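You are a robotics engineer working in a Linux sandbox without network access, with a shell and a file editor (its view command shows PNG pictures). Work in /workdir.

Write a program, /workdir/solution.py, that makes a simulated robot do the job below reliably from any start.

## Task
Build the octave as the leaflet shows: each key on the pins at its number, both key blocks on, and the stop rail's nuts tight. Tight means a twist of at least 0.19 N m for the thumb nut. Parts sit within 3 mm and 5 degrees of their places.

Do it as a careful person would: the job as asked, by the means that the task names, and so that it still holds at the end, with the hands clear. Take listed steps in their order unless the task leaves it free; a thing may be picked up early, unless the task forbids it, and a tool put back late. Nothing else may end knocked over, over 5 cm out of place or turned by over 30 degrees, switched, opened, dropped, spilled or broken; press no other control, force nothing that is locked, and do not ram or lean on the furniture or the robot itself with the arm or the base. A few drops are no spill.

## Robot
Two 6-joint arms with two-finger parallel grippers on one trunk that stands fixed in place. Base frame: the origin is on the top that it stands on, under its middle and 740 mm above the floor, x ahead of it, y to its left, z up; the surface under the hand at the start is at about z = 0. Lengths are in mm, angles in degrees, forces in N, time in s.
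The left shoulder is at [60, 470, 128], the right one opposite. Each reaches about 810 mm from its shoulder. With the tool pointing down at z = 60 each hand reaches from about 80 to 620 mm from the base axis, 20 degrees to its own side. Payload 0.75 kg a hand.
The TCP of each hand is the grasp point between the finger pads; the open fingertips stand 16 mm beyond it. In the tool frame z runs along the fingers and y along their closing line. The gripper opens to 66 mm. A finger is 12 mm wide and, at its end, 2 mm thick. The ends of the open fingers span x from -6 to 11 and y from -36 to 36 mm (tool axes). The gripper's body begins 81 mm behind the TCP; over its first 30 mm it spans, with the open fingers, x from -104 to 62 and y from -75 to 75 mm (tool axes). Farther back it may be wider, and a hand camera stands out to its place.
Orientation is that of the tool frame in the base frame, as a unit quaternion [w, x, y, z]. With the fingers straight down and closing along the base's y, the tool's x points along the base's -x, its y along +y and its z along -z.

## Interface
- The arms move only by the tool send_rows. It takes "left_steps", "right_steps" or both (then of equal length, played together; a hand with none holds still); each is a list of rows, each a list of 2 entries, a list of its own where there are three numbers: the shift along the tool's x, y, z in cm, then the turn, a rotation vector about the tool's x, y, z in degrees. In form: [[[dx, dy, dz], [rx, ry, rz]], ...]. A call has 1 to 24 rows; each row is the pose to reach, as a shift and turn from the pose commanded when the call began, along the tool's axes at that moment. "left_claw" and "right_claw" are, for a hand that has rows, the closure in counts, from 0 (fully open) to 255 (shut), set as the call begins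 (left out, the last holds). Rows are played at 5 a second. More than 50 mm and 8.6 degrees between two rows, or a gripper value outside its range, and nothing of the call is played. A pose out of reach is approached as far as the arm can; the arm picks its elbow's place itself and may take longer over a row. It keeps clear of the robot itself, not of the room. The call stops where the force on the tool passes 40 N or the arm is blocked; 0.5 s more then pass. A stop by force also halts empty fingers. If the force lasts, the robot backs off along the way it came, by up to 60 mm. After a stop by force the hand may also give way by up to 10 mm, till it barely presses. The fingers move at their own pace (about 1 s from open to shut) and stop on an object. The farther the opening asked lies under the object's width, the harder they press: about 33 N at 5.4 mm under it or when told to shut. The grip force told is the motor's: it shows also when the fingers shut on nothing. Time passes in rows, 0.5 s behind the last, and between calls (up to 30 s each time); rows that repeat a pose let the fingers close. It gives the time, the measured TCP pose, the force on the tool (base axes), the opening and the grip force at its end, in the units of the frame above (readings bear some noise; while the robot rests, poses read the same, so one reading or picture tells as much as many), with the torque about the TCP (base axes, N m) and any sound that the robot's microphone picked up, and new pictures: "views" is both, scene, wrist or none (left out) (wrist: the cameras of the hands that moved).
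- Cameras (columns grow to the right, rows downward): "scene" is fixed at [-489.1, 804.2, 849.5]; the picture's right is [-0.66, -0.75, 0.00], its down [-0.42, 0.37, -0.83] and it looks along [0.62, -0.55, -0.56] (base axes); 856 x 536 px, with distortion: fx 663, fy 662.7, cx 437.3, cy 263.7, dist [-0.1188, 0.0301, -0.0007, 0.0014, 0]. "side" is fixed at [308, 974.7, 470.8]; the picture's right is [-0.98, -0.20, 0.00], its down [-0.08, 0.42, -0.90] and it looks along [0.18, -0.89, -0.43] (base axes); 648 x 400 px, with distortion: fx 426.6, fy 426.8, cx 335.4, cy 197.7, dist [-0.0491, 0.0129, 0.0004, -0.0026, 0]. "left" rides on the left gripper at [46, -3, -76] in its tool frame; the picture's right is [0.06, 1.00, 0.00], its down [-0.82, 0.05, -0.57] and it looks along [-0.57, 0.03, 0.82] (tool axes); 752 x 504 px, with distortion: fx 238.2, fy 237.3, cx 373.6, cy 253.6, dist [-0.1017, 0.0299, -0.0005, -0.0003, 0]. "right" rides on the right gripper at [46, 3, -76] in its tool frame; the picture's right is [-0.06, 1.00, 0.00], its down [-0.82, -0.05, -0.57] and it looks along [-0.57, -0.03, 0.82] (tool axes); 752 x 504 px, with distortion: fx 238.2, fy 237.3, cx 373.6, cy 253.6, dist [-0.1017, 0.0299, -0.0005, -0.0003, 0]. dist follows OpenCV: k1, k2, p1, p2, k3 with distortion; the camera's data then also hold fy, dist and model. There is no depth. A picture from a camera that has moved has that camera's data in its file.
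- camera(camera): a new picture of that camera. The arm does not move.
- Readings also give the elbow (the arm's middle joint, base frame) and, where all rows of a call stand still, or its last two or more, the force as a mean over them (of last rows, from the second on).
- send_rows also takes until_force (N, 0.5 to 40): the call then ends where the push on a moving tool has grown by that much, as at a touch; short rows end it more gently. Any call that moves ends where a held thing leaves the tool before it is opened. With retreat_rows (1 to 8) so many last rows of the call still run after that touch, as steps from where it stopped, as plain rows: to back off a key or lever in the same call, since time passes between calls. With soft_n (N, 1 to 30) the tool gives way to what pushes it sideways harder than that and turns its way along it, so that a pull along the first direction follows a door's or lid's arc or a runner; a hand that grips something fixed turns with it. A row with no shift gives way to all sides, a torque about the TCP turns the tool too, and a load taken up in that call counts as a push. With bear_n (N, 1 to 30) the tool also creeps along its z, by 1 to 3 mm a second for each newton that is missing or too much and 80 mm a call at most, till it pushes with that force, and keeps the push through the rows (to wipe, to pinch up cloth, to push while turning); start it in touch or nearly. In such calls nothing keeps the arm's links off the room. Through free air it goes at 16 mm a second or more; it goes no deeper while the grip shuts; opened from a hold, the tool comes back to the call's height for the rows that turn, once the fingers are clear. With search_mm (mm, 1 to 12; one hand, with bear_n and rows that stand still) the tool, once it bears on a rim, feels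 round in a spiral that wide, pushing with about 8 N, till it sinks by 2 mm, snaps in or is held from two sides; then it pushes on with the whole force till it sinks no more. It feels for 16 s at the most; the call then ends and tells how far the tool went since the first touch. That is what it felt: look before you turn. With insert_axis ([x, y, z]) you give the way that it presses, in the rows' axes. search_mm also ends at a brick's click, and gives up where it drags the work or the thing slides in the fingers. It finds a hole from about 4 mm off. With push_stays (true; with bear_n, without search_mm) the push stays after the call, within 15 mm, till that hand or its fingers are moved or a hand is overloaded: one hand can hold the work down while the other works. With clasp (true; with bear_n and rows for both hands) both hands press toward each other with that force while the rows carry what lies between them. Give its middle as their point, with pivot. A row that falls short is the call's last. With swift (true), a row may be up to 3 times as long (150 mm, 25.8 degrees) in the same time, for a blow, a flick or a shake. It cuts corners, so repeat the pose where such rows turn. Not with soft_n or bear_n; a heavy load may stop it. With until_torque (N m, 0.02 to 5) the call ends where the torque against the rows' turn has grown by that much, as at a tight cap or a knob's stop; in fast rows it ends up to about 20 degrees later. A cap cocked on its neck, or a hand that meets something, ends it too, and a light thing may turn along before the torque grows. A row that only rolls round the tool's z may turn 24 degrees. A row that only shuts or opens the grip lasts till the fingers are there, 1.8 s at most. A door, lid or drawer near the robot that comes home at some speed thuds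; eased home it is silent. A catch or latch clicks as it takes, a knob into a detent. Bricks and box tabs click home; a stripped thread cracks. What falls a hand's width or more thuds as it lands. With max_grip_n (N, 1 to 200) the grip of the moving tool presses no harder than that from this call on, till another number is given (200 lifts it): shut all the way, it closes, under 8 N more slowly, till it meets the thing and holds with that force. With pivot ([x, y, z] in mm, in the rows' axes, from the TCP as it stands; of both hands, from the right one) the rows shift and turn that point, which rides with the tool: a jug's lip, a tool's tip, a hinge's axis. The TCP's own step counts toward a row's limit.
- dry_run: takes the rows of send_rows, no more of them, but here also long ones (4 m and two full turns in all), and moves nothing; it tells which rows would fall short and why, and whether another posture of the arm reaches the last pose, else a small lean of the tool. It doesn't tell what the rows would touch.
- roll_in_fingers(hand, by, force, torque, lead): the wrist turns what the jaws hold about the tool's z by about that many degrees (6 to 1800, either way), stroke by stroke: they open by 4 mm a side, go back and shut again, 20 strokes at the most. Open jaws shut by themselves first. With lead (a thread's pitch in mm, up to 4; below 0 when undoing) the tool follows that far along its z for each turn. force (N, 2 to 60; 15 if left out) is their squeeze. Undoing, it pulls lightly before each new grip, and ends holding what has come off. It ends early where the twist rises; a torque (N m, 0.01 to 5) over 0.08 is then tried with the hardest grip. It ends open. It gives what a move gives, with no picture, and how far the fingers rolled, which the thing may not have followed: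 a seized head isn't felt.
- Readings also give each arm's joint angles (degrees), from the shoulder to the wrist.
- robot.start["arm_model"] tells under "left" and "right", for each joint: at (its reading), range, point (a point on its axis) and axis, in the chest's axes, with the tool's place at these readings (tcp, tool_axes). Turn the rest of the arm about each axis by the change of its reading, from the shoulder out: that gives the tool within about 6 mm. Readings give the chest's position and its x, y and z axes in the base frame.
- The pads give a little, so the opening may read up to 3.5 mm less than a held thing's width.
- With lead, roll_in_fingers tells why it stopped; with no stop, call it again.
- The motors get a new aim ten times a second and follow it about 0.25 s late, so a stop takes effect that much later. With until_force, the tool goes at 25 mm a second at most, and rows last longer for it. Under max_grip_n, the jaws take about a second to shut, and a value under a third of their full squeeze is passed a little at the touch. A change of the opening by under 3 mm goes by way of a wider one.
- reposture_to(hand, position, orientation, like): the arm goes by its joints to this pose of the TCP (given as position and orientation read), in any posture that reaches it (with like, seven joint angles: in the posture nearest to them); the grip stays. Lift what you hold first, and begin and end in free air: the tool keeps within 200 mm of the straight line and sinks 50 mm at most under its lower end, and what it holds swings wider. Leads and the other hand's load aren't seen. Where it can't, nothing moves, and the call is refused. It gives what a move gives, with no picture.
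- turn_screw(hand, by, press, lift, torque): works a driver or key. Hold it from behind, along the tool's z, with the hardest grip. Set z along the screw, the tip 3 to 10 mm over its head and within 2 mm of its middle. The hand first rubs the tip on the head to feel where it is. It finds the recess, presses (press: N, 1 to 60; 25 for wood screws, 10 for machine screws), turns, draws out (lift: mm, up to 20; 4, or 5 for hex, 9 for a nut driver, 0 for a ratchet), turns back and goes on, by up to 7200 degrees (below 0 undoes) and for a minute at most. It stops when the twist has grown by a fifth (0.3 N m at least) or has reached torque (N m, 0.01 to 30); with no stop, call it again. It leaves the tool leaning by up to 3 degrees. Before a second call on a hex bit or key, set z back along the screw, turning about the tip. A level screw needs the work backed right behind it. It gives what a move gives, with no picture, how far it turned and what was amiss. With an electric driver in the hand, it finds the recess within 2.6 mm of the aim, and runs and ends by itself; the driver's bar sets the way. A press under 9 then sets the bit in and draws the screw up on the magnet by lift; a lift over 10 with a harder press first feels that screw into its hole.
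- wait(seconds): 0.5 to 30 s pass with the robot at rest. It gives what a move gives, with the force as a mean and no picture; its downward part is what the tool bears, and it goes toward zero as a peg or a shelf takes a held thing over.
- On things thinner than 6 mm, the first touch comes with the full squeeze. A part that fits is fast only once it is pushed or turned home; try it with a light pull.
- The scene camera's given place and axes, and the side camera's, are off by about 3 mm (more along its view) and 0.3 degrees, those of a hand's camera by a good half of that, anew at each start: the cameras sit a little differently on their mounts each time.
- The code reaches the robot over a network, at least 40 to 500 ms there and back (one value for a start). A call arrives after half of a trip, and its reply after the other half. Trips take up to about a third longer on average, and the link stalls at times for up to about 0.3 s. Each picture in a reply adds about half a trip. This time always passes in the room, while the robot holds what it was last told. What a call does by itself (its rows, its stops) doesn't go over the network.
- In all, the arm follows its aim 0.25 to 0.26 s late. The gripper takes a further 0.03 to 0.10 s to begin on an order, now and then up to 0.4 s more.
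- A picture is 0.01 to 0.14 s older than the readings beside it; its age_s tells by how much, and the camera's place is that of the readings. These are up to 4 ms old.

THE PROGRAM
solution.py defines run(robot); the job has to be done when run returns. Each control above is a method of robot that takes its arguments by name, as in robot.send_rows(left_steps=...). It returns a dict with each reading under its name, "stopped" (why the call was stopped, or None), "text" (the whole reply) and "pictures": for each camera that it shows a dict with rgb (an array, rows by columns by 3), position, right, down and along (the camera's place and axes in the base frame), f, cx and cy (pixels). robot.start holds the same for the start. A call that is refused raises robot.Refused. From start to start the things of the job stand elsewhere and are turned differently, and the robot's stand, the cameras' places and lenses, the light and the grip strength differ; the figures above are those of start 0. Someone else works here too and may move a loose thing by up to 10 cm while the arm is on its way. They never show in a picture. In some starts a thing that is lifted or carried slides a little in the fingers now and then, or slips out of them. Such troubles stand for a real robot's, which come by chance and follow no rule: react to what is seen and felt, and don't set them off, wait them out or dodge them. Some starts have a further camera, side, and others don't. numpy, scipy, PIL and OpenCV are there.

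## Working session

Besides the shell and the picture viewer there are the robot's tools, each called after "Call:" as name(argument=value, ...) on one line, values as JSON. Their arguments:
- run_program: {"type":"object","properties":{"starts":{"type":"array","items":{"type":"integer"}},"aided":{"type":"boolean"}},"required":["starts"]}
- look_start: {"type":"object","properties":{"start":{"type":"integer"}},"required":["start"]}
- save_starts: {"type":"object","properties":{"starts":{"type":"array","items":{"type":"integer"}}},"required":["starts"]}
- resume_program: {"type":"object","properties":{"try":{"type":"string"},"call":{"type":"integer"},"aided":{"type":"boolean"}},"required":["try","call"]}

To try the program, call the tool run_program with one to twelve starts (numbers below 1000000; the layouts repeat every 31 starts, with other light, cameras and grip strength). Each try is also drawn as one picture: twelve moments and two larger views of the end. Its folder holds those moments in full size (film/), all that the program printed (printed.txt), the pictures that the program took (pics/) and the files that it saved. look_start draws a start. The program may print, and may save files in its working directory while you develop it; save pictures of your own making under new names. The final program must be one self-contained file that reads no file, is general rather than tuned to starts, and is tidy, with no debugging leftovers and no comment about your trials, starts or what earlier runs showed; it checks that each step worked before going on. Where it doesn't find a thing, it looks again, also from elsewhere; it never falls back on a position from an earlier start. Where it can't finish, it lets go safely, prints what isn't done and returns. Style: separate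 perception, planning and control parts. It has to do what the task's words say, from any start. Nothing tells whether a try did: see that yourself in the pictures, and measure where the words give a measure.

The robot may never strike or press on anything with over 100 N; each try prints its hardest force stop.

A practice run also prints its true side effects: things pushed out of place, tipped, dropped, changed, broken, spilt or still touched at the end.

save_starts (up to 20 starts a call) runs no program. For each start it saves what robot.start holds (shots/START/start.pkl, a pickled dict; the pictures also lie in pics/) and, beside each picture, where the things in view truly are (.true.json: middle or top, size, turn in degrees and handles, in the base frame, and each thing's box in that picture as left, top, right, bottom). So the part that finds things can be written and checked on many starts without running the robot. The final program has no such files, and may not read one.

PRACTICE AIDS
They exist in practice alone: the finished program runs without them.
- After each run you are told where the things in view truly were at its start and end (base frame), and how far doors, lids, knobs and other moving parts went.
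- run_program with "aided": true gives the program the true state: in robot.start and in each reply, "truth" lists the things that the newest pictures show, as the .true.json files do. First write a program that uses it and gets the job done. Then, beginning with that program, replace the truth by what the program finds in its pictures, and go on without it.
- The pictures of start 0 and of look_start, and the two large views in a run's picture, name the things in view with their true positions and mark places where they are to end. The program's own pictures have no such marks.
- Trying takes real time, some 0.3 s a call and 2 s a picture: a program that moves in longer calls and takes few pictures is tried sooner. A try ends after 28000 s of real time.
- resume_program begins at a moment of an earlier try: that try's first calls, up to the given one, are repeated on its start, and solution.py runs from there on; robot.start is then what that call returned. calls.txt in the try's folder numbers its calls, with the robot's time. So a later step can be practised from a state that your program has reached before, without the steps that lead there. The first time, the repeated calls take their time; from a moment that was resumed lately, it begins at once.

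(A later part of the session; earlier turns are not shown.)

```bash
cd /workdir; cat src/42_keys.py src/44_others.py src/46_scene.py
```

```text
# ----------------------------------------------------------------------------
# Perception: the keys
# ----------------------------------------------------------------------------


def top_view(picture, placement, x_range, y_range, z, step):
    """The picture laid onto a level plane of a part: colours, where they are valid, and the points."""
    xs, ys = np.arange(*x_range, step), np.arange(*y_range, step)
    points = apply(placement, np.stack(np.meshgrid(xs, ys, [z], indexing="ij"), -1)[:, :, 0])
    pixels = picture.pixels(points)
    clear = clear_view(picture)
    column, row = np.moveaxis(np.clip(np.round(pixels), 0, np.array(clear.shape[::-1]) - 1).astype(int), -1, 0)
    return picture.sample(pixels), picture.inside(pixels) & clear[row, column], points


def near_view(picture, z, step, radius):
    """The top view of what lies round the camera's foot."""
    x, y = picture.eye[:2]
    return top_view(picture, np.eye(4), (x - radius, x + radius), (y - radius, y + radius), z, step)


def mortise_spots(picture):
    """Dark red spots on light wood at the height of a lying key's mortise."""
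    colours, valid, points = near_view(picture, BUTTON_TOP, 1.0, 1.3 * picture.eye[2])
    green = np.log(cv2.GaussianBlur(colours[..., 1], (0, 0), 1.0).clip(0) + 15)
    around = cv2.morphologyEx(green, cv2.MORPH_CLOSE, cv2.getStructuringElement(cv2.MORPH_ELLIPSE, (11, 11)))
    smooth = cv2.GaussianBlur(colours, (0, 0), 1.5)
    depth = cv2.GaussianBlur((around - green) * (smooth[..., 0] > 1.15 * smooth[..., 1]), (0, 0), 2.0)
    peaks = valid & (depth > 0.25) & (depth >= cv2.dilate(depth, np.ones((11, 11))))
    return points[peaks][np.argsort(-depth[peaks])[:40]]


def strip_colour(picture, key, x0, x1, z):
    """The typical colour along a stretch of a key's middle line, or None if it is out of sight."""
    points = apply(key, np.linspace((x0, 0, z), (x1, 0, z), 15))
    points = points[picture.shows(points)]
    return np.median(picture.colours(points), axis=0) if len(points) >= 3 else None


def kind_of_key(picture, key):
    """The numbers that a key lying like this may have, by its ivory or ebony; none if it is no key."""
    stick, cover = strip_colour(picture, key, 36, 120, STICK_TOP), strip_colour(picture, key, -115, -35, 30)
    if stick is None or cover is None or stick[0] < 1.04 * stick[2] or stick[0] < 0.95 * stick[1]:
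        return ()
    warmth = np.log((stick[0] + 10) / (stick[2] + 10) * (cover[2] + 10) / (cover[0] + 10))
    if cover[0] < 0.55 * stick[0]:
        return SHARPS
    return NATURALS if warmth > 0.05 and cover[2] > stick[2] else ()


def find_keys(picture, ignore):
    """The keys that lie upright in the picture, as their poses and the numbers that they may have."""
    yaws = np.arange(0, 360, 2.0)
    found = []
    for spot in mortise_spots(picture):
        if ignore(spot):
            continue
        fits = []
        for number in (NATURALS[1], SHARPS[0]):
            back = balance_pin_x(number) * np.c_[np.cos(np.radians(yaws)), np.sin(np.radians(yaws))]
            places = np.c_[spot[:2] - back, yaws]
            rating, coverage = rate_places(KEY_SHAPES[number], picture, places, 3)
            merit = (rating * coverage + 0.1) / (coverage + 0.3)
            turned = np.where(np.abs(wrapped(yaws - yaws[merit.argmax()])) > 170, merit, 0)
            for i in (merit.argmax(), turned.argmax()):
                kind = kind_of_key(picture, flat(*places[i])) if merit[i] > 0.55 else ()
                if number in kind:
                    fits += [(fit_shape(KEY_SHAPES[n], [picture], flat(*places[i]), LYING), kind) for n in kind]
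        fit, kind = max(fits, key=lambda pair: pair[0].share, default=(None, ()))
        if kind and fit.good(90, 0.86):
            found.append((fit, kind))
    return found


# Pen strokes of the printed digits, in mm from a digit's middle.
DIGIT_STROKES = {
    "0": [(0, 5.7, -2.4, 4.6, -3.3, 0, -2.4, -4.6, 0, -5.7, 2.4, -4.6, 3.3, 0, 2.4, 4.6, 0, 5.7)],
    "1": [(-3, 3.8, 0.4, 5.7, 0.4, -5.6), (-3.2, -5.7, 3.9, -5.7)],
    "2": [(-3.3, 3.4, -2, 5.3, 0, 5.8, 2.2, 5.2, 3.1, 3, 2, 0.7, -2, -2.8, -3.4, -5.6, 3.7, -5.6)],
    "3": [(-3.2, 3.6, -2, 5.4, 0.3, 5.8, 2.8, 4.6, 3, 2.3, 1.5, 0.5, -0.8, 0.2),
          (1.5, 0.2, 3.4, -2, 3, -4.6, 0.5, -5.8, -2.2, -5.4, -3.5, -3.5)],
    "4": [(2, -5.8, 2, 5.7, 1.3, 5.7, -3.9, -2.8, 4.1, -2.8)],
    "5": [(3.1, 5.6, -2.6, 5.6, -3, 0, 0, 1.3, 2.5, 0.5, 3.5, -2, 2.6, -5, 0, -5.8, -2.2, -5.3, -3.3, -3.8)],
    "6": [(3, 4.3, 1.7, 5.6, -0.5, 5.7, -2.7, 3.8, -3.3, 0, -2.8, -4, -1, -5.7, 1.5, -5.6, 3.2, -3.6,
           3.2, -0.8, 1.5, 1.1, -1, 1, -3, -0.8)],
    "7": [(-3.6, 5.6, 3.4, 5.6, 0.4, 0.3, -0.9, -5.8)],
    "8": [(0, 0.3, -2.8, 1.6, -2.9, 4.4, 0, 5.8, 2.9, 4.4, 2.8, 1.6, 0, 0.3,
           -3.1, -1.2, -3.2, -4.4, 0, -5.9, 3.2, -4.4, 3.1, -1.2, 0, 0.3)],
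    "9": [(-3, -4.3, -1.7, -5.6, 0.5, -5.7, 2.7, -3.8, 3.3, 0, 2.8, 4, 1, 5.7, -1.5, 5.6, -3.2, 3.6,
           -3.2, 0.8, -1.5, -1.1, 1, -1, 3, 0.8)],
}
LABEL_X, LABEL_STEP = 59.2, 0.25


def label_pattern(number, blur):
    """A key's printed number, dark on light, 17 mm high and 10.5 mm wide."""
    text = str(number)
    scale = 1.0 if len(text) == 1 else 0.52
    ink = np.zeros((68 * 4, 42 * 4), np.uint8)
    for i, digit in enumerate(text):
        for stroke in DIGIT_STROKES[digit]:
            points = (np.reshape(stroke, (-1, 2)) + (10.7 * (i - (len(text) - 1) / 2), 0)) * (scale, -scale)
            pixels = points * 4 / LABEL_STEP + np.array(ink.shape[::-1]) / 2
            cv2.polylines(ink, [np.round(pixels).astype(np.int32)], False, 255, round(8.8 * scale / LABEL_STEP))
    small = cv2.resize(ink, (42, 68), interpolation=cv2.INTER_AREA).astype(np.float32)
    return -cv2.GaussianBlur(small, (0, 0), blur / LABEL_STEP)


LABELS = {number: [label_pattern(number, blur) for blur in (0.4, 0.7, 1.0)] for number in KEYS}


def read_label(picture, key):
    """How well the number on a key matches each of the twelve (-1 to 1), and how much the view is worth."""
    colours, valid, _ = top_view(picture, key, (LABEL_X - 9.9, LABEL_X + 10), (-5.85, 5.9), STICK_TOP, LABEL_STEP)
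    sight = picture.eye - apply(key, (LABEL_X, 0, STICK_TOP))
    if not valid.all():
        return np.zeros(len(KEYS)), 0.0
    patch = np.ascontiguousarray((colours @ np.float32([0.5, 0.4, 0.1]))[::-1, ::-1])
    matches = [max(cv2.matchTemplate(patch, pattern, cv2.TM_CCOEFF_NORMED).max() for pattern in LABELS[number])
               for number in KEYS]
    return np.array(matches), (250 / norm(sight)) ** 4 * (unit(sight) @ key[:3, 2]) ** 3


# ----------------------------------------------------------------------------
# Perception: the blocks, the rail, the nuts and the walls, all told from the green mat
# ----------------------------------------------------------------------------


def redness(colours):
    return np.log((colours[..., 0].clip(0) + 12) / (colours[..., 1].clip(0) + 12))


def against_mat(colours, valid):
    """How much redder, bluer and darker than the mat each point of a view is."""
    red, green, blue = np.moveaxis(np.log(colours.clip(0) + 12), -1, 0)
    layers = red - green, blue - green, -green
    mat = valid & (layers[0] < np.percentile(layers[0][valid], 15) + 0.08)
    return [layer - np.median(layer[mat]) for layer in layers]


def block_colour(red, blue, dark):
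    """Black, or the grey of a sheen on black."""
    grey = np.minimum(np.minimum(1.5 - np.abs(red - 0.28) / 0.12, blue / 0.06), (dark + 0.8) / 0.4)
    return np.clip(np.maximum(dark / 0.7, grey), 0, 1)


def rail_colour(red, blue, dark):
    return np.clip(red / 0.7, 0, 1) * np.clip(1.0 + 0.5 * dark, 0.5, 1)


def brass_colour(red, blue, dark):
    return np.clip(red / 0.3, 0, 1)


def bar_places(picture, z, length, width, colour, ignore, count):
    """Rough poses of level rectangles of that size and colour, the clearest first."""
    step = 2.0
    colours, valid, points = near_view(picture, z, step, 1.4 * picture.eye[2])
    if valid.sum() < 500:
        return []
    layers = np.dstack([colour(*against_mat(colours, valid)) * valid, valid]).astype(np.float32)
    size, long, wide = layers.shape[0], round(length / step), round(width / step)
    peaks = []
    for yaw in np.arange(0, 180, 600 / length) if length > width else [0]:
        spin = cv2.getRotationMatrix2D((size / 2, size / 2), -yaw, 1)
        turned = cv2.warpAffine(layers, spin, (size, size))

        def mean(rows, columns, offset=(0, 0), unseen=0.3):
            total = np.roll(cv2.blur(turned, (columns, rows)), offset, (0, 1))
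            return (total[..., 0] + 0.2 * unseen) / (total[..., 1] + 0.2)
        sides = [mean(long, 4, (0, k * (wide // 2 + 4))) for k in (1, -1)]
        ends = [mean(4, wide, (k * (long // 2 + 4), 0)) for k in (1, -1)]
        merit = mean(long - 2, wide - 2, unseen=0.0) - 0.3 * sum(sides) - 0.15 * sum(ends)
        tops = np.argwhere((merit > 0.15) & (merit >= cv2.dilate(merit, np.ones((9, 9)))))
        for (row, column), (c, r) in zip(tops, np.c_[tops[:, ::-1], np.ones(len(tops))] @ cv2.invertAffineTransform(spin).T):
            peaks.append((merit[row, column], *(points[0, 0, :2] + step * np.array([r, c])), yaw))
    chosen = []
    for _, x, y, yaw in sorted(peaks, reverse=True):
        if len(chosen) < count and all(norm(p[:2, 3] - (x, y)) > 25 for p in chosen) and not ignore((x, y, z - 3)):
            chosen.append(flat(x, y, yaw))
    return chosen


def either_way(shape, pictures, guesses, blockers=()):
    """The fits of the shape as guessed and turned end for end, the better one first."""
    fits = [[], []]
    for guess in guesses:
        for found, way in zip(fits, (np.eye(4), TURNED)):
            found += [fit_shape(shape, pictures, guess @ way @ shift(x), STANDING, (8, 5, 3, 2, 1.5), blockers) for x in (-7, 0, 7)]
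        best = sorted((max(found, key=long_share) for found in fits), key=long_share, reverse=True)
        if long_share(best[0]) > 0.8:
            break
    return best


def long_share(fit):
    return (fit.share + end_share(fit)) / 2


def end_share(fit):
    """The share of the samples near a long part's ends that lie on edges."""
    hits = np.concatenate([m.hits(fit.pose)[np.abs(m.points[:, 0]) > 55] for m in fit.matches])
    return hits.sum() / (len(hits) + 3)


def block_silhouette(picture, guess):
    """The pose near the guess at which a block covers the dark patch there best, and how well (up to 1)."""
    clear = clear_view(picture)
    dark = block_colour(*against_mat(cv2.blur(picture.rgb, (3, 3)), clear))
    inside = np.array([(x, y, z) for x in range(-66, 67, 12) for y in (-15, 0, 15) for z in (4, 36 + min(8, x + 66))])
    ring = [(x, y) for x in range(-72, 73, 12) for y in (-26, 26)] + [(x, y) for x in (-80, 80) for y in range(-18, 19, 4)]
    outside = np.array([(x, y, z) for x, y in ring for z in (0, BLOCK_HEIGHT)], float)
    eye, solid = apply(inv(guess), picture.eye), BLOCK.solids[0]
    outside = outside[~solid.hides(2 * outside - eye, eye, 3.0)]
    poses = np.array([guess @ flat(x, y, yaw) for x in range(-40, 41, 4) for y in range(-27, 28, 3) for yaw in range(-12, 13, 4)])

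    def darkness(points, unseen):
        pixels = picture.pixels(points @ poses[:, :3, :3].transpose(0, 2, 1) + poses[:, None, :3, 3])
        column, row = np.moveaxis(np.clip(np.round(pixels), 0, np.array(clear.shape[::-1]) - 1).astype(int), -1, 0)
        return np.where(picture.inside(pixels) & clear[row, column], dark[row, column], unseen).mean(1)
    merit = darkness(inside, 0.6) - 0.6 * darkness(outside, 0.4)
    return poses[merit.argmax()], merit.max()


def find_blocks(picture, ignore):
    """Fits to what may be key blocks."""
    fits = []
    for place in bar_places(picture, BLOCK_HEIGHT, 140, 40, block_colour, ignore, 3):
        place, merit = block_silhouette(picture, place)
        if merit > 0.6 and all(norm(place[:2, 3] - fit.pose[:2, 3]) > 30 for fit in fits):
            fit = either_way(BLOCK, [picture], [place @ shift(y=y) for y in (0, -7, 7)])[0]
            fits += [fit] if fit.seen >= 70 and (merit > 0.78 or long_share(fit) > 0.71) else []
    return fits


def find_rails(picture, ignore):
    fits = [either_way(RAIL, [picture], [place])[0]
            for place in bar_places(picture, RAIL_HEIGHT, 240, 14, rail_colour, ignore, 2)]
    return [fit for fit in fits if fit.good(110, 0.85)]


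def find_nuts(picture, ignore):
    fits = [fit_shape(NUT, [picture], place, LYING, (4, 2.5, 1.5))
            for place in bar_places(picture, NUT_HEIGHT, 22, 22, brass_colour, ignore, 5)]
    return [fit for fit in fits if fit.good(55, 0.85)]


def mat_edge(picture, start, direction):
    """How far the mat reaches from a point in a direction, or None if its edge is not in view."""
    heading = np.degrees(np.arctan2(direction[1], direction[0]))
    colours, valid, _ = top_view(picture, flat(*start, heading), (0, 260), (-120, 120), 0.0, 2.0)
    if valid[:30].sum() < 300:
        return None
    red = redness(colours)
    green = red < np.median(red[:30][valid[:30]]) + 0.17
    seen = valid.sum(1)
    beyond = (seen >= 15) & ((green & valid).sum(1) < 0.15 * seen)
    lasting = np.flatnonzero(np.convolve(beyond, np.ones(10), "valid") == 10)
    return 2.0 * lasting[0] if len(lasting) else None


class Walls:
    """The walls at the right and the back, taken to be near till the mat's edges have been seen."""

    def __init__(self):
        self.right, self.back = -590.0, 740.0
        self._right_edges, self._back_edges = [], []

    def measure(self, picture):
        if picture.eye[1] < -400:
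            self._right_edges += filter(None, [mat_edge(picture, (450, -480), (0, -1))])
        self._back_edges += filter(None, [mat_edge(picture, (640, np.sign(picture.eye[1]) * 450), (1, 0))])
        if self._right_edges:
            self.right = min(-580.0, -475 - np.median(self._right_edges))
        if self._back_edges:
            self.back = max(730.0, 635 + np.median(self._back_edges))

    def solids(self):
        return [Solid(box_corners((-300, -900, 0), (1000, self.right, 900))),
                Solid(box_corners((self.back, -900, 0), (1000, 900, 900)))]


# ----------------------------------------------------------------------------
# Perception: what is known of the scene
# ----------------------------------------------------------------------------

NEARBY = (4, 4, 2, 0.4, 0.4, 1.5)
IN_HAND = (3, 0.7, 2, 1.2, 5, 0.8)
NUT_IN_HAND = (2, 0.7, 2, 0.2, 0.5, 0.1)


class Load:
    """A part in a hand, with its pose in the tool's axes."""

    def __init__(self, arm, part, in_hand):
        self.arm, self.part, self.in_hand = arm, part, in_hand
        self.share = 0.95

    def tool_for(self, placement):
        return placement @ inv(self.in_hand)


class Scene:
    """The frame, the parts and the walls, kept up to date from pictures."""

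    def __init__(self, shoulders, walls):
        self.parts = parts_in_order()
        self.frame = None
        self.assembly = FRAME
        self.walls = walls
        self.robot = [Solid(prism_corners(20, 0, 55, 0, 900))]
        for x, y, _ in shoulders:
            self.robot += [Solid(prism_corners(x, y, radius, 0, top)) for radius, top in ((112, 20), (74, 82), (52, 175))]

    def loose(self):
        return [part for part in self.parts if part.seat is None]

    def missing(self):
        return [part for part in self.loose() if part.pose is None]

    def set_seat(self, part, seat):
        """Note that the part sits on the frame or, with None, that it does not."""
        part.seat, part.pose = seat, None
        self.assembly = Shape()
        self.assembly.include(FRAME, np.eye(4))
        for other in self.parts:
            if other.seat is not None:
                self.assembly.include(other.shape, other.seat, 0.5 if other.number else 0.1)

    def things(self, but=None):
        """The solids of the frame with all that is on it, and of the loose parts."""
        lying = [solid for part in self.loose() if part is not but and part.pose is not None
                 for solid in part.shape.body(part.pose)]
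        return self.assembly.body(self.frame) + lying

    def obstacles(self, but=None):
        return self.things(but) + placed(PINS, self.frame) + self.robot

    def surroundings(self):
        """The walls, and the room behind the frame that the leaflet stands in."""
        leaflet = [(x + 0.25 * z, y, z) for x in (182, 400) for y in (-270, 270) for z in (0, 320)]
        return [Solid(leaflet).placed(flat(*self.frame[:2, 3], 0)), *self.walls.solids()]

    def find_frame(self, picture, blockers=()):
        """Update the frame's pose; returns whether the picture shows it."""
        fit = fit_shape(self.assembly, [picture], self.frame, NEARBY, blockers=blockers, expected=levelled(self.frame))
        if not fit.good(60, 0.62):
            yaws = yaw_of(self.frame) + np.arange(-24, 25, 3.0)
            fit = search_frame(self.assembly, picture.behind(blockers), self.frame[:2, 3], 114, yaws, NEARBY)
        if fit.good(60, 0.62):
            self.frame = fit.pose
        return fit.good(60, 0.62)

    def track(self, part, picture):
        """Refine the pose of a loose part; returns whether it is about where it was."""
        spread = STANDING if part.shape is BLOCK else (10, 10, 2, 0.5, 0.5, 5)
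        things = self.things(but=part)
        for offsets, enough in (((0,), 0.93), ((0, -5, 5), 0.85), ((0, -5, 5, -11, 11), 0)):
            guesses = [part.pose @ shift(x, y) for x in offsets for y in offsets]
            fit = best_fit(part.shape, [picture], guesses, spread, blockers=things)
            if fit.good(40, enough):
                break
        other = part.number and self.number_of(picture, fit.pose, KEYS) not in (None, part.number)
        found = fit.good(40, 0.7 if part.shape is BLOCK else 0.78) and not other
        if found:
            part.seen_at(fit.pose)
        return found

    def track_load(self, load, picture):
        """Update how the part lies in the hand; returns whether it was seen there."""
        pivot = apply(inv(load.in_hand), (2.5, 0, 16))
        before = picture.tool @ load.in_hand
        spread = NUT_IN_HAND if load.part.shape is NUT else IN_HAND
        fit = fit_shape(load.part.shape, [picture], before, spread, (4, 2.5, 1.5), pivot=pivot)
        for slides, drops, pitches in (((0, -4, 4), (0, -4), (0,)), ((0, -6, 6), (0, -3, -7), (0, -5, 5, -10, 10, -16, 16))):
            if fit.good(25, load.share - 0.06):
                break
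            guesses = [before @ shift(*pivot) @ shift(x, 0, z) @ turn("y", pitch) @ shift(*-pivot)
                       for x in slides for z in drops for pitch in pitches]
            other = best_fit(load.part.shape, [picture], guesses, spread, pivot=pivot)
            fit = other if other.good(25, fit.share + 0.04) else fit
        if fit.good(25, 0.55):
            load.in_hand, load.share = inv(picture.tool) @ fit.pose, fit.share
        return fit.good(25, 0.55)

    def discover(self, picture):
        """Look in the picture for the parts that are missing. Returns what needs a closer look:
        the shapes and poses of blocks, and of keys whose number could not be read."""
        wanted = {part.shape for part in self.missing()}
        hints = []
        for fit, kind in find_keys(picture, self._taken) if wanted - {BLOCK, RAIL, NUT} else ():
            if not self.name_key(picture, fit.pose, kind):
                hints.append((KEY_SHAPES[kind[0]], fit.pose))
        for shape, finder in ((RAIL, find_rails), (NUT, find_nuts), (BLOCK, find_blocks)):
            for fit in finder(picture.behind(self.things() + self.robot), self._taken) if shape in wanted else ():
                if shape is BLOCK:
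                    hints.append((shape, fit.pose))
                else:
                    self.assign(shape, fit.pose)
        self.walls.measure(picture)
        return hints

    def assign(self, shape, placement):
        """Take the thing that lies there for a missing part of that shape, by its side if there are two."""
        side = "left" if placement[1, 3] > self.frame[1, 3] else "right"
        wanted = [part for part in self.missing() if part.shape is shape]
        if wanted and not self._taken(placement[:3, 3]):
            max(wanted, key=lambda part: part.side == side).seen_at(placement)

    def name_key(self, picture, placement, kind):
        """Take the key that lies there for the one whose number it bears; returns whether that was legible."""
        number = self.number_of(picture, placement, kind)
        if number and self.parts[number - 1].seat is None:
            self.parts[number - 1].seen_at(placement)
        return number is not None

    def examine(self, shape, placement, pictures):
        """Settle from closer pictures what a hint is; returns whether they were enough for that."""
        if shape is not BLOCK:
            keys = find_keys(pictures[-1], lambda spot: norm(spot[:2] - placement[:2, 3]) > 40)
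            return any([self.name_key(pictures[-1], fit.pose, kind) for fit, kind in keys])
        outline = block_silhouette(pictures[0].behind(self.things()), placement)[0]
        guesses = [placement, *(outline @ shift(y=y) for y in (0, -7, 7))]
        best, other = either_way(BLOCK, pictures, guesses, self.things())
        sure = best.good(80, 0.7) and end_share(best) > max(0.62, end_share(other) + 0.25 / len(pictures))
        if sure:
            self.assign(BLOCK, best.pose)
        return sure or best.share < 0.45

    @staticmethod
    def number_of(picture, key, kind):
        """The number printed on a key, if the picture shows it beyond doubt."""
        matches, worth = read_label(picture, key)
        second, best = sorted(kind, key=lambda number: matches[number - 1])[-2:]
        clear = worth > 0.25 and matches[best - 1] > max(0.8, matches[second - 1] + 0.025)
        return best if clear else None

    def on_frame(self, point):
        return (np.abs(apply(inv(self.frame), point)[:2]) < (180, 132)).all()

    def _taken(self, spot):
        """Whether something known, or the leaflet, stands at this spot, or it is off the table."""
        point = np.array([spot[0], spot[1], 6.0])
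        beyond = point[0] > self.walls.back + 30 or point[1] < self.walls.right - 60
        solids = self.things() + self.robot + self.surroundings()[:1]
        return beyond or self.on_frame(point) or any(solid.depth(point) > -5 for solid in solids)
```

```bash
cd /workdir; cat src/48_plan.py; cat dev/hooks.py dev/skip.py dev/resume.py dev/x1.py dev/core.py dev/tr.sh
```

```text
# ----------------------------------------------------------------------------
# Planning: grips, places to set a part down, and ways through the air
# ----------------------------------------------------------------------------

SAFE_HEIGHT = 100.0
PICK_HOVER = 30.0
PICK_CLEARANCE, RELEASE_CLEARANCE = 14.0, 6.0


class Plan:
    """One move of a part by one arm, from its source to a seat on the frame or else to a free spot."""

    def __init__(self, cost, arm, source, grip, seat=None, spot=None):
        self.cost, self.arm, self.source, self.grip, self.seat, self.spot = cost, arm, source, grip, seat, spot


def hand_solids(tool, opening):
    return finger_shape(round(opening)).body(tool) + placed(HAND_BODY, tool)


def crowding(tool, opening, obstacles):
    """A cost that grows as the fingers or the hand's body come near other things."""
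    fingers = gap(finger_shape(round(opening)).body(tool), obstacles, 5.0)
    body = gap(placed(HAND_BODY, tool), obstacles, 20.0)
    return 0.1 * (5 - fingers) ** 2 + 0.02 * (20 - body) ** 2


def over_seat(part, seat, height):
    """The part's pose in the frame at a height over its seat. Low down, a key's front is
    dipped, so that it is on its front pin too before the fingers let go."""
    if not part.number or height > 20:
        return shift(z=height) @ seat
    dip = np.clip(np.degrees((height - 3.5) / 155), 0, 2.5)
    return shift(z=height) @ seat @ shift(balance_pin_x(part.number)) @ turn("y", -dip) @ shift(-balance_pin_x(part.number))


def release_height(scene, part, seat, grip):
    """How low over its seat the part can be brought before the opened fingers touch its neighbours."""
    neighbours = scene.assembly.solids + PINS
    fingers = finger_shape(round(part.width + RELEASE_CLEARANCE))
    for height in np.arange(0.0, 20.0):
        if gap(fingers.body(over_seat(part, seat, height) @ grip), neighbours, 1.0) >= 1.0:
            return height
    return 20.0


def pick_options(scene, arm, part, placement, grips):
    """The ways in which the arm can take the part lying so, the plainest grips first:
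    the grip's own cost, the whole cost, the part's pose as it is gripped, and the grip."""
    obstacles = scene.obstacles(but=part) + scene.surroundings()
    for cost, grip in grips:
        for source in (placement @ turned for turned in part.turns):
            if arm.reaches(source @ grip, PICK_HOVER):
                yield cost, cost + crowding(source @ grip, part.width + PICK_CLEARANCE, obstacles), source, grip


def plan_seating(scene, arm, part, placement):
    """The best way for this arm to bring the part lying so to its seat, or None."""
    best = None
    for least, cost, source, grip in pick_options(scene, arm, part, placement, part.grips):
        if best and least >= best.cost:
            break
        for seat in part.seats:
            if (best is None or cost < best.cost) and arm.reaches(scene.frame @ seat @ grip, part.entry + 10):
                total = cost + seating_cost(scene, part, seat, grip)
                if best is None or total < best.cost:
                    best = Plan(total, arm, source, grip, seat=seat)
    return best


def seating_cost(scene, part, seat, grip):
    if part.shape is NUT:
        return (1 + unit(seat[:2, 3]) @ seat[:2, 0]) / 2
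    highest = 11.0 if part.number else 6.0
    height = release_height(scene, part, seat, grip)
    body = gap(placed(HAND_BODY, seat @ grip), scene.assembly.solids + PINS, 12.0)
    return 0.1 * height + max(0.0, height - highest) + 0.05 * (12 - body) ** 2


def free_spots(scene, part, yaws, near):
    """Poses on the table where the part would lie clear of everything, the nearest first."""
    obstacles = scene.obstacles(but=part) + scene.surroundings()
    spots = [flat(x, y, yaw) for x in range(150, 500, 30) for y in range(-450, 451, 30) for yaw in yaws]
    for spot in sorted(spots, key=lambda spot: norm(spot[:2, 3] - near)):
        if not scene.on_frame(spot[:3, 3]) and gap(part.shape.body(spot), obstacles, 25.0) >= 25.0:
            yield spot


def stopovers(scene, part, taker):
    """Where the part can be laid down for the arm that is to seat it. For a nut, the top of a
    key block may be the only such place that both hands reach."""
    seat = scene.frame @ part.seats[0]
    near = (260, scene.frame[1, 3] + taker.outward * (170 if part.shape is NUT else 260))
    yaws = range(0, 360, 45) if part.shape is NUT else [yaw_of(seat) + yaw for yaw in (0, 180, 90)]
    spots = list(islice(free_spots(scene, part, yaws, near), 80))
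    for block in scene.parts if part.shape is NUT else ():
        if block.shape is BLOCK and block.seat is not None:
            spots += [scene.frame @ block.seat @ flat(10, 0, yaw, BLOCK_HEIGHT) for yaw in yaws]
    return spots


def plan_fetch(scene, arms, part):
    """The best way to bring the part to a spot from which it can be seated, or None."""
    seat = scene.frame @ part.seats[0]
    if part.shape is NUT:
        taker = min(arms, key=lambda arm: norm(arm.kinematics.shoulder - seat[:3, 3]))
    else:
        taker = next(arm for arm in arms if arm.side == part.side)
    options = {}
    for arm in arms:
        for _, cost, source, grip in pick_options(scene, arm, part, part.pose, part.fetch_grips):
            key = (arm, id(grip)) if part.shape is NUT else len(options)
            if key not in options or cost < options[key].cost:
                options[key] = Plan(cost, arm, source, grip)
    obstacles = scene.obstacles(but=part) + scene.surroundings()
    best = None
    for rank, spot in enumerate(stopovers(scene, part, taker)):
        for option in sorted(options.values(), key=lambda option: option.cost):
            cost, tool = option.cost + 0.02 * rank, spot @ option.grip
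            if best and cost >= best.cost:
                break
            if option.arm.reaches(tool, PICK_HOVER):
                cost += crowding(tool, part.width + PICK_CLEARANCE, obstacles)
                onward = plan_seating(scene, taker, part, spot) if best is None or cost < best.cost else None
                if onward and onward.cost < 10:
                    best = Plan(cost, option.arm, option.source, option.grip, spot=spot)
    return best


def plan_move(scene, arms, part):
    plans = [plan_seating(scene, arm, part, part.pose) for arm in arms]
    direct = min(filter(None, plans), key=lambda plan: plan.cost + 2 * (plan.arm.side != part.side), default=None)
    if direct and direct.cost < 10:
        return direct
    fetch = plan_fetch(scene, arms, part)
    return fetch if fetch and (direct is None or fetch.cost + 3 < direct.cost) else direct


def plan_way(scene, arm, goal, load=None):
    """Poses that lead the hand to the goal: up, across over everything on the table, and down.
    Wide turns are made where there is room for them."""
    carried = hand_solids(np.eye(4), arm.opening()) + (load.part.shape.body(load.in_hand) if load else [])
    tall = scene.surroundings() + scene.robot

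    def raised(tool):
        lowest = min(solid.low[2] for solid in placed(carried, tool))
        return arm.within_reach(shift(z=max(0.0, SAFE_HEIGHT - lowest)) @ tool)

    def in_the_open(tool, turned=0.0):
        level = turn("z", turned) @ tool
        return raised(pose(level[:3, :3], (310, arm.outward * 290, tool[2, 3])))

    first, last = raised(arm.tool()), raised(goal)
    detours = [[], [in_the_open(first)], [in_the_open(last)]]
    detours += [[in_the_open(first, a), in_the_open(last, b)] for a in (0, -35, 35) for b in (0, -35, 35)]
    best, least = None, np.inf
    for detour in detours:
        way = [first, *detour, last, goal]
        route = arm.route(way, 220.0)
        if route is not None:
            squeeze = sum(25 - gap(placed(carried, arm.kinematics.forward(joints)), tall, 25.0) for joints in route)
            if squeeze + len(route) < least:
                best, least = way, squeeze + len(route)
            if squeeze < 1:
                break
    if best is None:
        raise Trouble(f"the {arm.side} hand has no way to {goal[:3, 3].round()}")
    return best


def viewpoints(arm, near=None):
    """Hand poses that show the table on the arm's side; those round a given place come first."""
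    views = [(430, 170, -90, 0), (430, 320, -90, 0), (430, 460, -90, 0), (280, 460, 0, 10), (570, 440, 0, 0),
             (600, 330, -60, -10), (260, 300, -90, 0), (200, 290, 0, 15), (500, 460, -45, 0), (330, 400, -135, 0),
             (250, 120, -90, 0), (450, 245, -90, 0), (450, 390, -90, 0)]
    if arm.side == "left":
        views += [(500, 580, 0, 5), (300, 580, 0, 10)]
    poses = [hand_pose(x, arm.outward * y, 200, arm.outward * yaw, lean) for x, y, yaw, lean in views]
    return poses if near is None else sorted(poses, key=lambda view: norm(view[:2, 3] - near[:2, 3]))


def close_views(scene, arm, shape, placement):
    """Hand poses that show a key's number from above, or a block's profile from its sides."""
    if shape is BLOCK:
        target, distance = apply(placement, (0, 0, 30)), 105
        attitudes = [(yaw + side, lean) for yaw, lean in ((0, -30), (0, -15), (35, -25), (-35, -25), (0, 0))
                     for side in (90, -90)]
    else:
        target, distance = apply(placement, (35, 0, STICK_TOP)), 110
        attitudes = [(yaw, lean) for lean in (0, -20, 20) for yaw in (90, -90, 0, 180)]
    obstacles = scene.obstacles() + scene.surroundings()
    for yaw, lean in attitudes:
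        view = hand_pose(*target, yaw_of(placement) + yaw, lean) @ shift(z=-distance)
        near = arm.within_reach(view)
        if norm(near[:3, 3] - view[:3, 3]) < 40 and crowding(near, FULL_OPENING, obstacles) < 0.1 and arm.reaches(shift(z=-5) @ near):
            yield near


def calibration_views(arm):
    """Hand poses in the frame's axes that show it from many sides."""
    views = [(-70, 30, 200, 0, 0), (-110, 0, 135, -35, -15), (-20, 70, 135, 30, 5), (-40, 60, 150, -85, 0),
             (-10, 60, 135, -165, 15), (-60, 20, 120, -100, -20)]
    return [hand_pose(x, arm.outward * y, z, arm.outward * yaw, lean) for x, y, z, yaw, lean in views]




# ---- development hooks ----
import pickle as _pk, time as _time, traceback as _tb
np.set_printoptions(suppress=True,precision=2,linewidth=200)
_LOG=[];_N=[0];_T0=_time.time();_B=[None];_TR=open('trace.txt','w')
def _dump():_pk.dump(_LOG,open('log.pkl','wb'))
def note(kind,**kw):_LOG.append(dict(kind=kind,**kw))
def trace(*a):
    b=_B[0];print(f"[c{b.link.count} p{_N[0]-1} t{b.link.readings['t']:.0f}]",*a,file=_TR,flush=True)
def _state():
    b=_B[0];s=b.scene
    return dict(frame=s.frame,parts=[(p.pose,p.last_seen,p.seat) for p in s.parts],walls=(s.walls.right,s.walls.back),load=b.load and (b.load.arm.side,s.parts.index(b.load.part),b.load.in_hand),
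      arms=[(a.offsets,a.mount,a.given_mount,a.aim,a.friction.values.copy(),a.friction.doubt.copy()) for a in b.arms],active=b.active and b.active.side,call=b.link.count)
_pf=Arm.picture_from
def _picture_from(self,data,joints,opening):
    p=_pf(self,data,joints,opening)
    if '_id' not in data:
        data['_id']=_N[0];_N[0]+=1;fn=f"im{data['_id']:03d}_{self.side}.png";cv2.imwrite(fn,np.ascontiguousarray(data['rgb'][:,:,::-1]))
        note('pic',file=fn,id=data['_id'],side=self.side,data={k:v for k,v in data.items() if k not in('rgb','truth')},joints=joints,opening=opening,camera=p.camera,tool=p.tool,t=self.link.readings['t'],call=self.link.count,state=_state(),truth=self.link.truth)
    p.id=data['_id'];return p
Arm.picture_from=_picture_from
_call=Link.call;Link.count=0;Link.truth=None
def _c(self,name,**a):
    r=_call(self,name,**a);self.count+=1;note('call',name=name,args=a,n=self.count,reply={k:v for k,v in r.items() if k not in('pictures','truth')})
    extra=[k for k in r if k not in('t','text','truth') and not k.startswith(('left_','right_','chest','stopped','pictures')) and 'allow a turn' not in k]
    if r['stopped'] or extra:trace('REPLY',name,r['stopped'],{k:r[k] for k in extra})
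    return r
Link.call=_c
def _p(self,c):
    self.count+=1;r=self.robot.camera(camera=c);self.truth=r.get('truth');return r['pictures'][c]
Link.picture=_p
_learn=Friction.learn
def _l(self,g,d,s):
    note('lag',who=id(self),g=g,d=d,s=s,lead=self.lead(g,d));_learn(self,g,d,s)
Friction.learn=_l
_init=Builder.__init__
def _i(self,robot):_B[0]=self;note('start',start={k:robot.start[k] for k in('arm_model','chest position')});_init(self,robot)
Builder.__init__=_i
def _wrap(cls,name,before=None,after=None):
    f=getattr(cls,name) if cls else globals()[name]
    def g(*a,**k):
        if before:before(*a,**k)
        r=f(*a,**k)
        if after:after(r,*a,**k)
        return r
    setattr(cls,name,g) if cls else globals().__setitem__(name,g)
_LAST={}
_wrap(None,'best_fit',after=lambda r,*a,**k:_LAST.__setitem__('best',r))
_wrap(None,'fit_shape',after=lambda r,*a,**k:_LAST.__setitem__('fit',r))
_fs=lambda f:f"{f.seen}/{f.share:.2f}"
_xy=lambda T:None if T is None else to_twist(T)[[0,1,2]].round(1).tolist()+[round(yaw_of(T),1)]
def _gd(g):
    tip=apply(g,(2.5,0,16));return f"x{tip[0]:.0f} z{tip[2]:.1f} cam{yaw_of(g):.0f} zdir{g[:3,2]}"
def _ck(b,part):
    trace('=====',part.name,_xy(part.pose));note('checkpoint',part=part.name,state=_state());_dump()
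_wrap(Builder,'build',before=_ck)
_wrap(None,'plan_move',after=lambda r,*a:trace('plan',r and (r.arm.side,round(float(r.cost),1),_gd(r.grip),_xy(r.spot))))
_wrap(Scene,'track',after=lambda r,s,part,p:trace('track',r,_fs(_LAST['best']),_xy(_LAST['best'].pose)))
_wrap(Scene,'track_load',before=lambda s,l,p:_LAST.__setitem__('ih',l.in_hand),after=lambda r,s,l,p:trace('  load',r,_fs(_LAST['best']),'slid',to_twist(inv(_LAST['ih'])@l.in_hand),l.arm.opening()))
_wrap(Scene,'find_frame',before=lambda s,*a:_LAST.__setitem__('fr',s.frame),after=lambda r,s,*a:_LAST.__setitem__('ff',f"frame {r} {_fs(_LAST['fit'])} moved {to_twist(inv(_LAST['fr'])@s.frame)[[0,1,5]]}"))
def _ol(r,b):
    e=min((to_twist(inv(s)@r) for s in b.load.part.seats),key=lambda e:abs(e[5]));trace('  rel',e,_LAST['ff'],'F',b.load.arm.reading('ft_force'))
_wrap(Builder,'observe_load',after=_ol)
_wrap(Builder,'lower',after=lambda r,b,s,h:trace('lowered',h,r))
_wrap(Scene,'discover',before=lambda s,p:_LAST.__setitem__('miss',s.missing()),after=lambda r,s,p:trace('found',[(q.name,_xy(q.pose)) for q in _LAST['miss'] if q.pose is not None],round(s.walls.right),round(s.walls.back)))
_wrap(None,'calibrate',after=lambda r,arms,*a:trace('calib',_xy(r[0]),r[1][-6:],[x.offsets for x in arms]))
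Builder.report=lambda b,part,fit,e:trace('SEAT',part.name,_fs(fit),e,_LAST['ff'])
Builder.note=lambda b,*a:trace(*[round(x,3) if isinstance(x,float) else x for x in a])
_wrap(None,'either_way',after=lambda r,sh,pics,*a:_LAST.__setitem__('ew',[(f.seen,round(float(f.share),2),round(float(end_share(f)),2),round(yaw_of(f.pose))) for f in r]))
_wrap(Scene,'examine',after=lambda r,s,sh,pl,pics:trace('examine','block' if sh is BLOCK else 'key',_xy(pl),r,_LAST.get('ew') if sh is BLOCK else ''))
_print=print
def print(*a,**k):
    if 'file' not in k:trace('PRINT',*a)
    _print(*a,**k)
_run=run
def run(robot):
    try:_run(robot)
    except Exception:trace(_tb.format_exc());raise
    finally:trace('end, real',round(_time.time()-_T0));_dump()


# ---- experiment: carry on after failures; starts from 62 on skip the keys ----
import os as _os,re as _re
_m=_re.search(r'start(\d+)',_os.getcwd());_START=int(_m.group(1)) if _m else -1
ATTEMPTS=4
def _run2(self):
    trace('cwd',_os.getcwd())
    self.calibrate()
    for arm in self.arms[::-1]:
        self.search(arm, viewpoints(arm), [part for part in self.scene.parts if part.side == arm.side])
    fails=0
    for part in self.scene.parts[12 if _START>=62 else 0:]:
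        try:self.build(part)
        except Trouble as t:
            print('GAVE UP',t);fails+=1
            if self.load or fails>1:return
    self.park()
Builder.run=_run2


# ---- resume from a picture of an earlier try: FROM=(run, picture id), body(builder) ----
def _resumed(robot):
    import types
    L=_pk.load(open(f'/workdir/runs/{FROM[0]}/log.pkl','rb'))
    i=[k for k,e in enumerate(L) if e['kind']=='pic' and e['id']==FROM[1]][0];st=L[i]['state']
    last=[e for e in L[:i] if e['kind']=='call'][-1]['reply']
    s0=_pk.load(open('/workdir/shots/0/start.pkl','rb'))
    first=[e for e in L if e['kind']=='start']
    if first:s0.update(first[0]['start'])
    robot.start=s0
    b=Builder(robot);b.link.readings=last;b.link.count=st['call'];_N[0]=FROM[1]+1;S=b.scene
    S.frame=st['frame'];S.walls.right,S.walls.back=st['walls']
    for p,(x,y,z) in zip(S.parts,st['parts']):
        if z is not None:S.set_seat(p,z)
        p.pose,p.last_seen=x,y
    for a,v in zip(b.arms,st['arms']):
        a.offsets,a.mount,a.given_mount,a.aim,a.friction.values,a.friction.doubt=v
        if a.side==st['active']:b.active=a
    if st['load']:b.load=Load(b.arms[st['load'][0]=='right'],S.parts[st['load'][1]],st['load'][2])
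    body(b)
_run=_resumed
FROM=('010_start63',75)
def body(b):
    arm=b.arms[1];S=b.scene;part=S.parts[15];D=[]
    def centre():
        pic=arm.look();S.find_frame(pic);stud=S.frame@part.seats[0]
        fit=best_fit(NUT,[pic],[stud@shift(z=h) for h in(0,3,6)],(1,1,4,.1,.1,.1));trace('nut',to_twist(inv(stud)@fit.pose)[:3],S.frame[:3,3],round(yaw_of(S.frame),2))
        arm.move(hand_pose(*fit.pose[:2,3],stud[2,3]+19,yaw_of(arm.tool())+180),speed=30)
    def until(T,step,n=24):
        arm.resume();w=arm.wrist();z=arm.reading('position')[2]
        r=b.link.call('send_rows',right_steps=[[[0,0,0],[0,0,step*(i+1)]] for i in range(n)],until_torque=T)
        arm.aim=None if r['stopped'] else arm.aim@turn('z',step*n)
        trace('UNTIL',T,step,round(w,1),round(arm.wrist(),1),r['right_wrist_torque'][2],arm.opening(),r['right_gripper_force'],'dz',round(arm.reading('position')[2]-z,1),r['right_ft_force']);return r['stopped']
    centre();arm.grip(0,max_grip_n=200);arm.roll(-88-arm.wrist())
    for T in(.05,.1,.15,.2,.25,.3):
        until(T,1.6);arm.roll(-88-arm.wrist())
    arm.grip(36);centre();arm.grip(0,max_grip_n=20)
    arm.roll(-120-arm.wrist());until(.06,6,16)
    for k in range(6):
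        arm.grip(36);arm.roll(-11);centre();arm.grip(0)
        until(.19,(1,3)[k%2],(15,5)[k%2])
    arm.grip(36);centre();arm.grip(0,max_grip_n=200)
    for k in range(14):
        t=arm.roll(-2);trace('back',round(t,2),round(arm.wrist(),1))
    arm.grip(36)
import glob,pickle,os
for _f in sorted(glob.glob('/workdir/src/*.py')):exec(compile(open(_f).read(),_f,'exec'))
np.set_printoptions(suppress=True,precision=2,linewidth=200)
class FakeRobot:
    def __init__(s,n):s.start=pickle.load(open(f'/workdir/shots/{n}/start.pkl','rb'))
def loadrun(run):
    run=glob.glob(f'/workdir/runs/{run}*')[0] if not os.path.isdir(run) else run
    L=pickle.load(open(run+'/log.pkl','rb'))
    class P(dict):
        def __missing__(s,i):
            d=[e for e in L if e['kind']=='pic' and e['id']==i][0];data=dict(d['data'],rgb=cv2.imread(f"{run}/{d['file']}")[:,:,::-1].copy())
            p=Picture(data,d['camera'],finger_shape(round(d["opening"])).body(d['tool']));p.tool=d['tool'];p.source=(data,d['joints'],d['opening']);p.meta=d;p.id=i;s[i]=p;return p
    return L,P()
def overlay(pic,fits=(),s=2,box=None,gamma=1):
    im=cv2.resize((255*(pic.rgb/255)**gamma).astype(np.uint8),None,fx=s,fy=s,interpolation=cv2.INTER_CUBIC)
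    for f in fits:
        if isinstance(f,tuple):ms,T=[Matches(f[0],f[1],pic,1.5,*f[2:])],f[1]
        else:ms,T=[m for m in f.matches if m.picture.rgb is pic.rgb or np.array_equal(m.picture.rgb,pic.rgb)],f.pose
        for m in ms:
            for a,h in zip(pic.pixels(apply(T,m.points)),m.hits(T)):cv2.circle(im,(int(((a[0]+.5)*s-.5)*16),int(((a[1]+.5)*s-.5)*16)),16,(255,0,255) if h else (0,255,255),-1,cv2.LINE_AA,4)
    if box:im=im[int(box[1]*s):int(box[3]*s),int(box[0]*s):int(box[2]*s)]
    im=np.ascontiguousarray(im);cv2.putText(im,str(getattr(pic,'id','')),(3,im.shape[0]-5),0,.5,(255,255,0),1);return im
def plane(pic,T,O,A,B,a0,a1,b0,b1,sc,grid=10,gamma=1):
    a=np.arange(a0,a1,1/sc);b=np.arange(b1,b0,-1/sc);AA,BB=np.meshgrid(a,b)
    im=(255*(np.clip(pic.sample(pic.pixels(apply(T,np.array(O,float)+AA[...,None]*np.array(A,float)+BB[...,None]*np.array(B,float)))),0,255)/255)**gamma).astype(np.uint8)
    if grid:
      for x in range(int(np.ceil(a0)),int(a1)):
        if x%grid==0:j=int(round((x-a0)*sc));im[::4,j]=(0,255,255);cv2.putText(im,str(x),(j+2,12),0,.4,(255,0,255),1)
      for y in range(int(b0)+1,int(b1)+1):
        if y%grid==0:j=int(round((b1-y)*sc));im[j,::4]=(0,255,255);cv2.putText(im,str(y),(2,j-2),0,.4,(255,0,255),1)
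    return im
def sheet(rows,fn='/workdir/v/a.png'):
    R=[]
    for r in rows:
        h=max(i.shape[0] for i in r);R.append(np.hstack([np.pad(i,((0,h-i.shape[0]+3),(0,3),(0,0))) for i in r]))
    w=max(i.shape[1] for i in R);cv2.imwrite(fn,np.vstack([np.pad(i,((0,0),(0,w-i.shape[1]),(0,0))) for i in R])[:,:,::-1])
def restore(st,start=0):
    R=FakeRobot(start);l=Link(R);W=Walls();arms=[Arm(l,x,W) for x in('left','right')];S=Scene([a.kinematics.shoulder for a in arms],W)
    S.frame=st['frame'];W.right,W.back=st['walls']
    for p,(a,b,c) in zip(S.parts,st['parts']):
        if c is not None:S.set_seat(p,c)
        p.pose,p.last_seen=a,b
    for a,v in zip(arms,st['arms']):a.offsets,a.mount,a.given_mount=v[:3]
    return S,arms
def plot(x,ys,title='',W=250,H=220,lim=None):
    im=np.full((H,W,3),255,np.uint8);x=np.array(x,float);ys=np.array(ys,float).reshape(-1,len(x));lo,hi=lim or (ys.min()-1e-3,ys.max()+1e-3)
    X=30+(x-x.min())/(np.ptp(x)+1e-6)*(W-36);f=lambda y:H-16-(y-lo)/(hi-lo)*(H-34)
    for v in np.linspace(lo,hi,6):cv2.line(im,(28,int(f(v))),(W,int(f(v))),(215,215,215));cv2.putText(im,f'{v:.2f}'[:5],(0,int(f(v))+3),0,.32,(0,0,0))
    for y,c in zip(ys,((0,0,255),(255,0,0),(0,150,0))):
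        pts=np.c_[X,f(y)].astype(np.int32);cv2.polylines(im,[pts],False,c)
        for p in pts:cv2.circle(im,tuple(map(int,p)),2,c,-1)
    cv2.putText(im,title,(40,11),0,.4,(0,0,0));cv2.putText(im,f'{x.min():.1f}',(25,H-3),0,.35,(0,0,0));cv2.putText(im,f'{x.max():.1f}',(W-42,H-3),0,.35,(0,0,0));return im
#!/bin/bash
# tr.sh RUN FROM-PATTERN [lines]
grep -v -E "calib|found \[\]" /workdir/runs/$1/trace.txt | sed -n "/$2/,\$p" | head -${3:-60} | sed -e 's/\[c[0-9]* /[/' -e 's/ t[0-9]*\]/]/' -e 's/  */ /g' -e 's/\b0\././g' -e 's/frame True//' -e 's/True/T/g' | cut -c1-${4:-150}
```

```bash
cd /workdir; ls runs | tail -30
```

```text
003_start0
004_start0
005_start0
006_start12
006_start2
007_start2
008_start0
008_start16
008_start25
008_start7
009_start0
009_start12
009_start17
009_start2
009_start24
009_start3
009_start63
009_start67
009_start7
009_start78
009_start89
009_start9
010_start63
010_start67
010_start74
010_start78
011_start74
012_start63
013_start63
```

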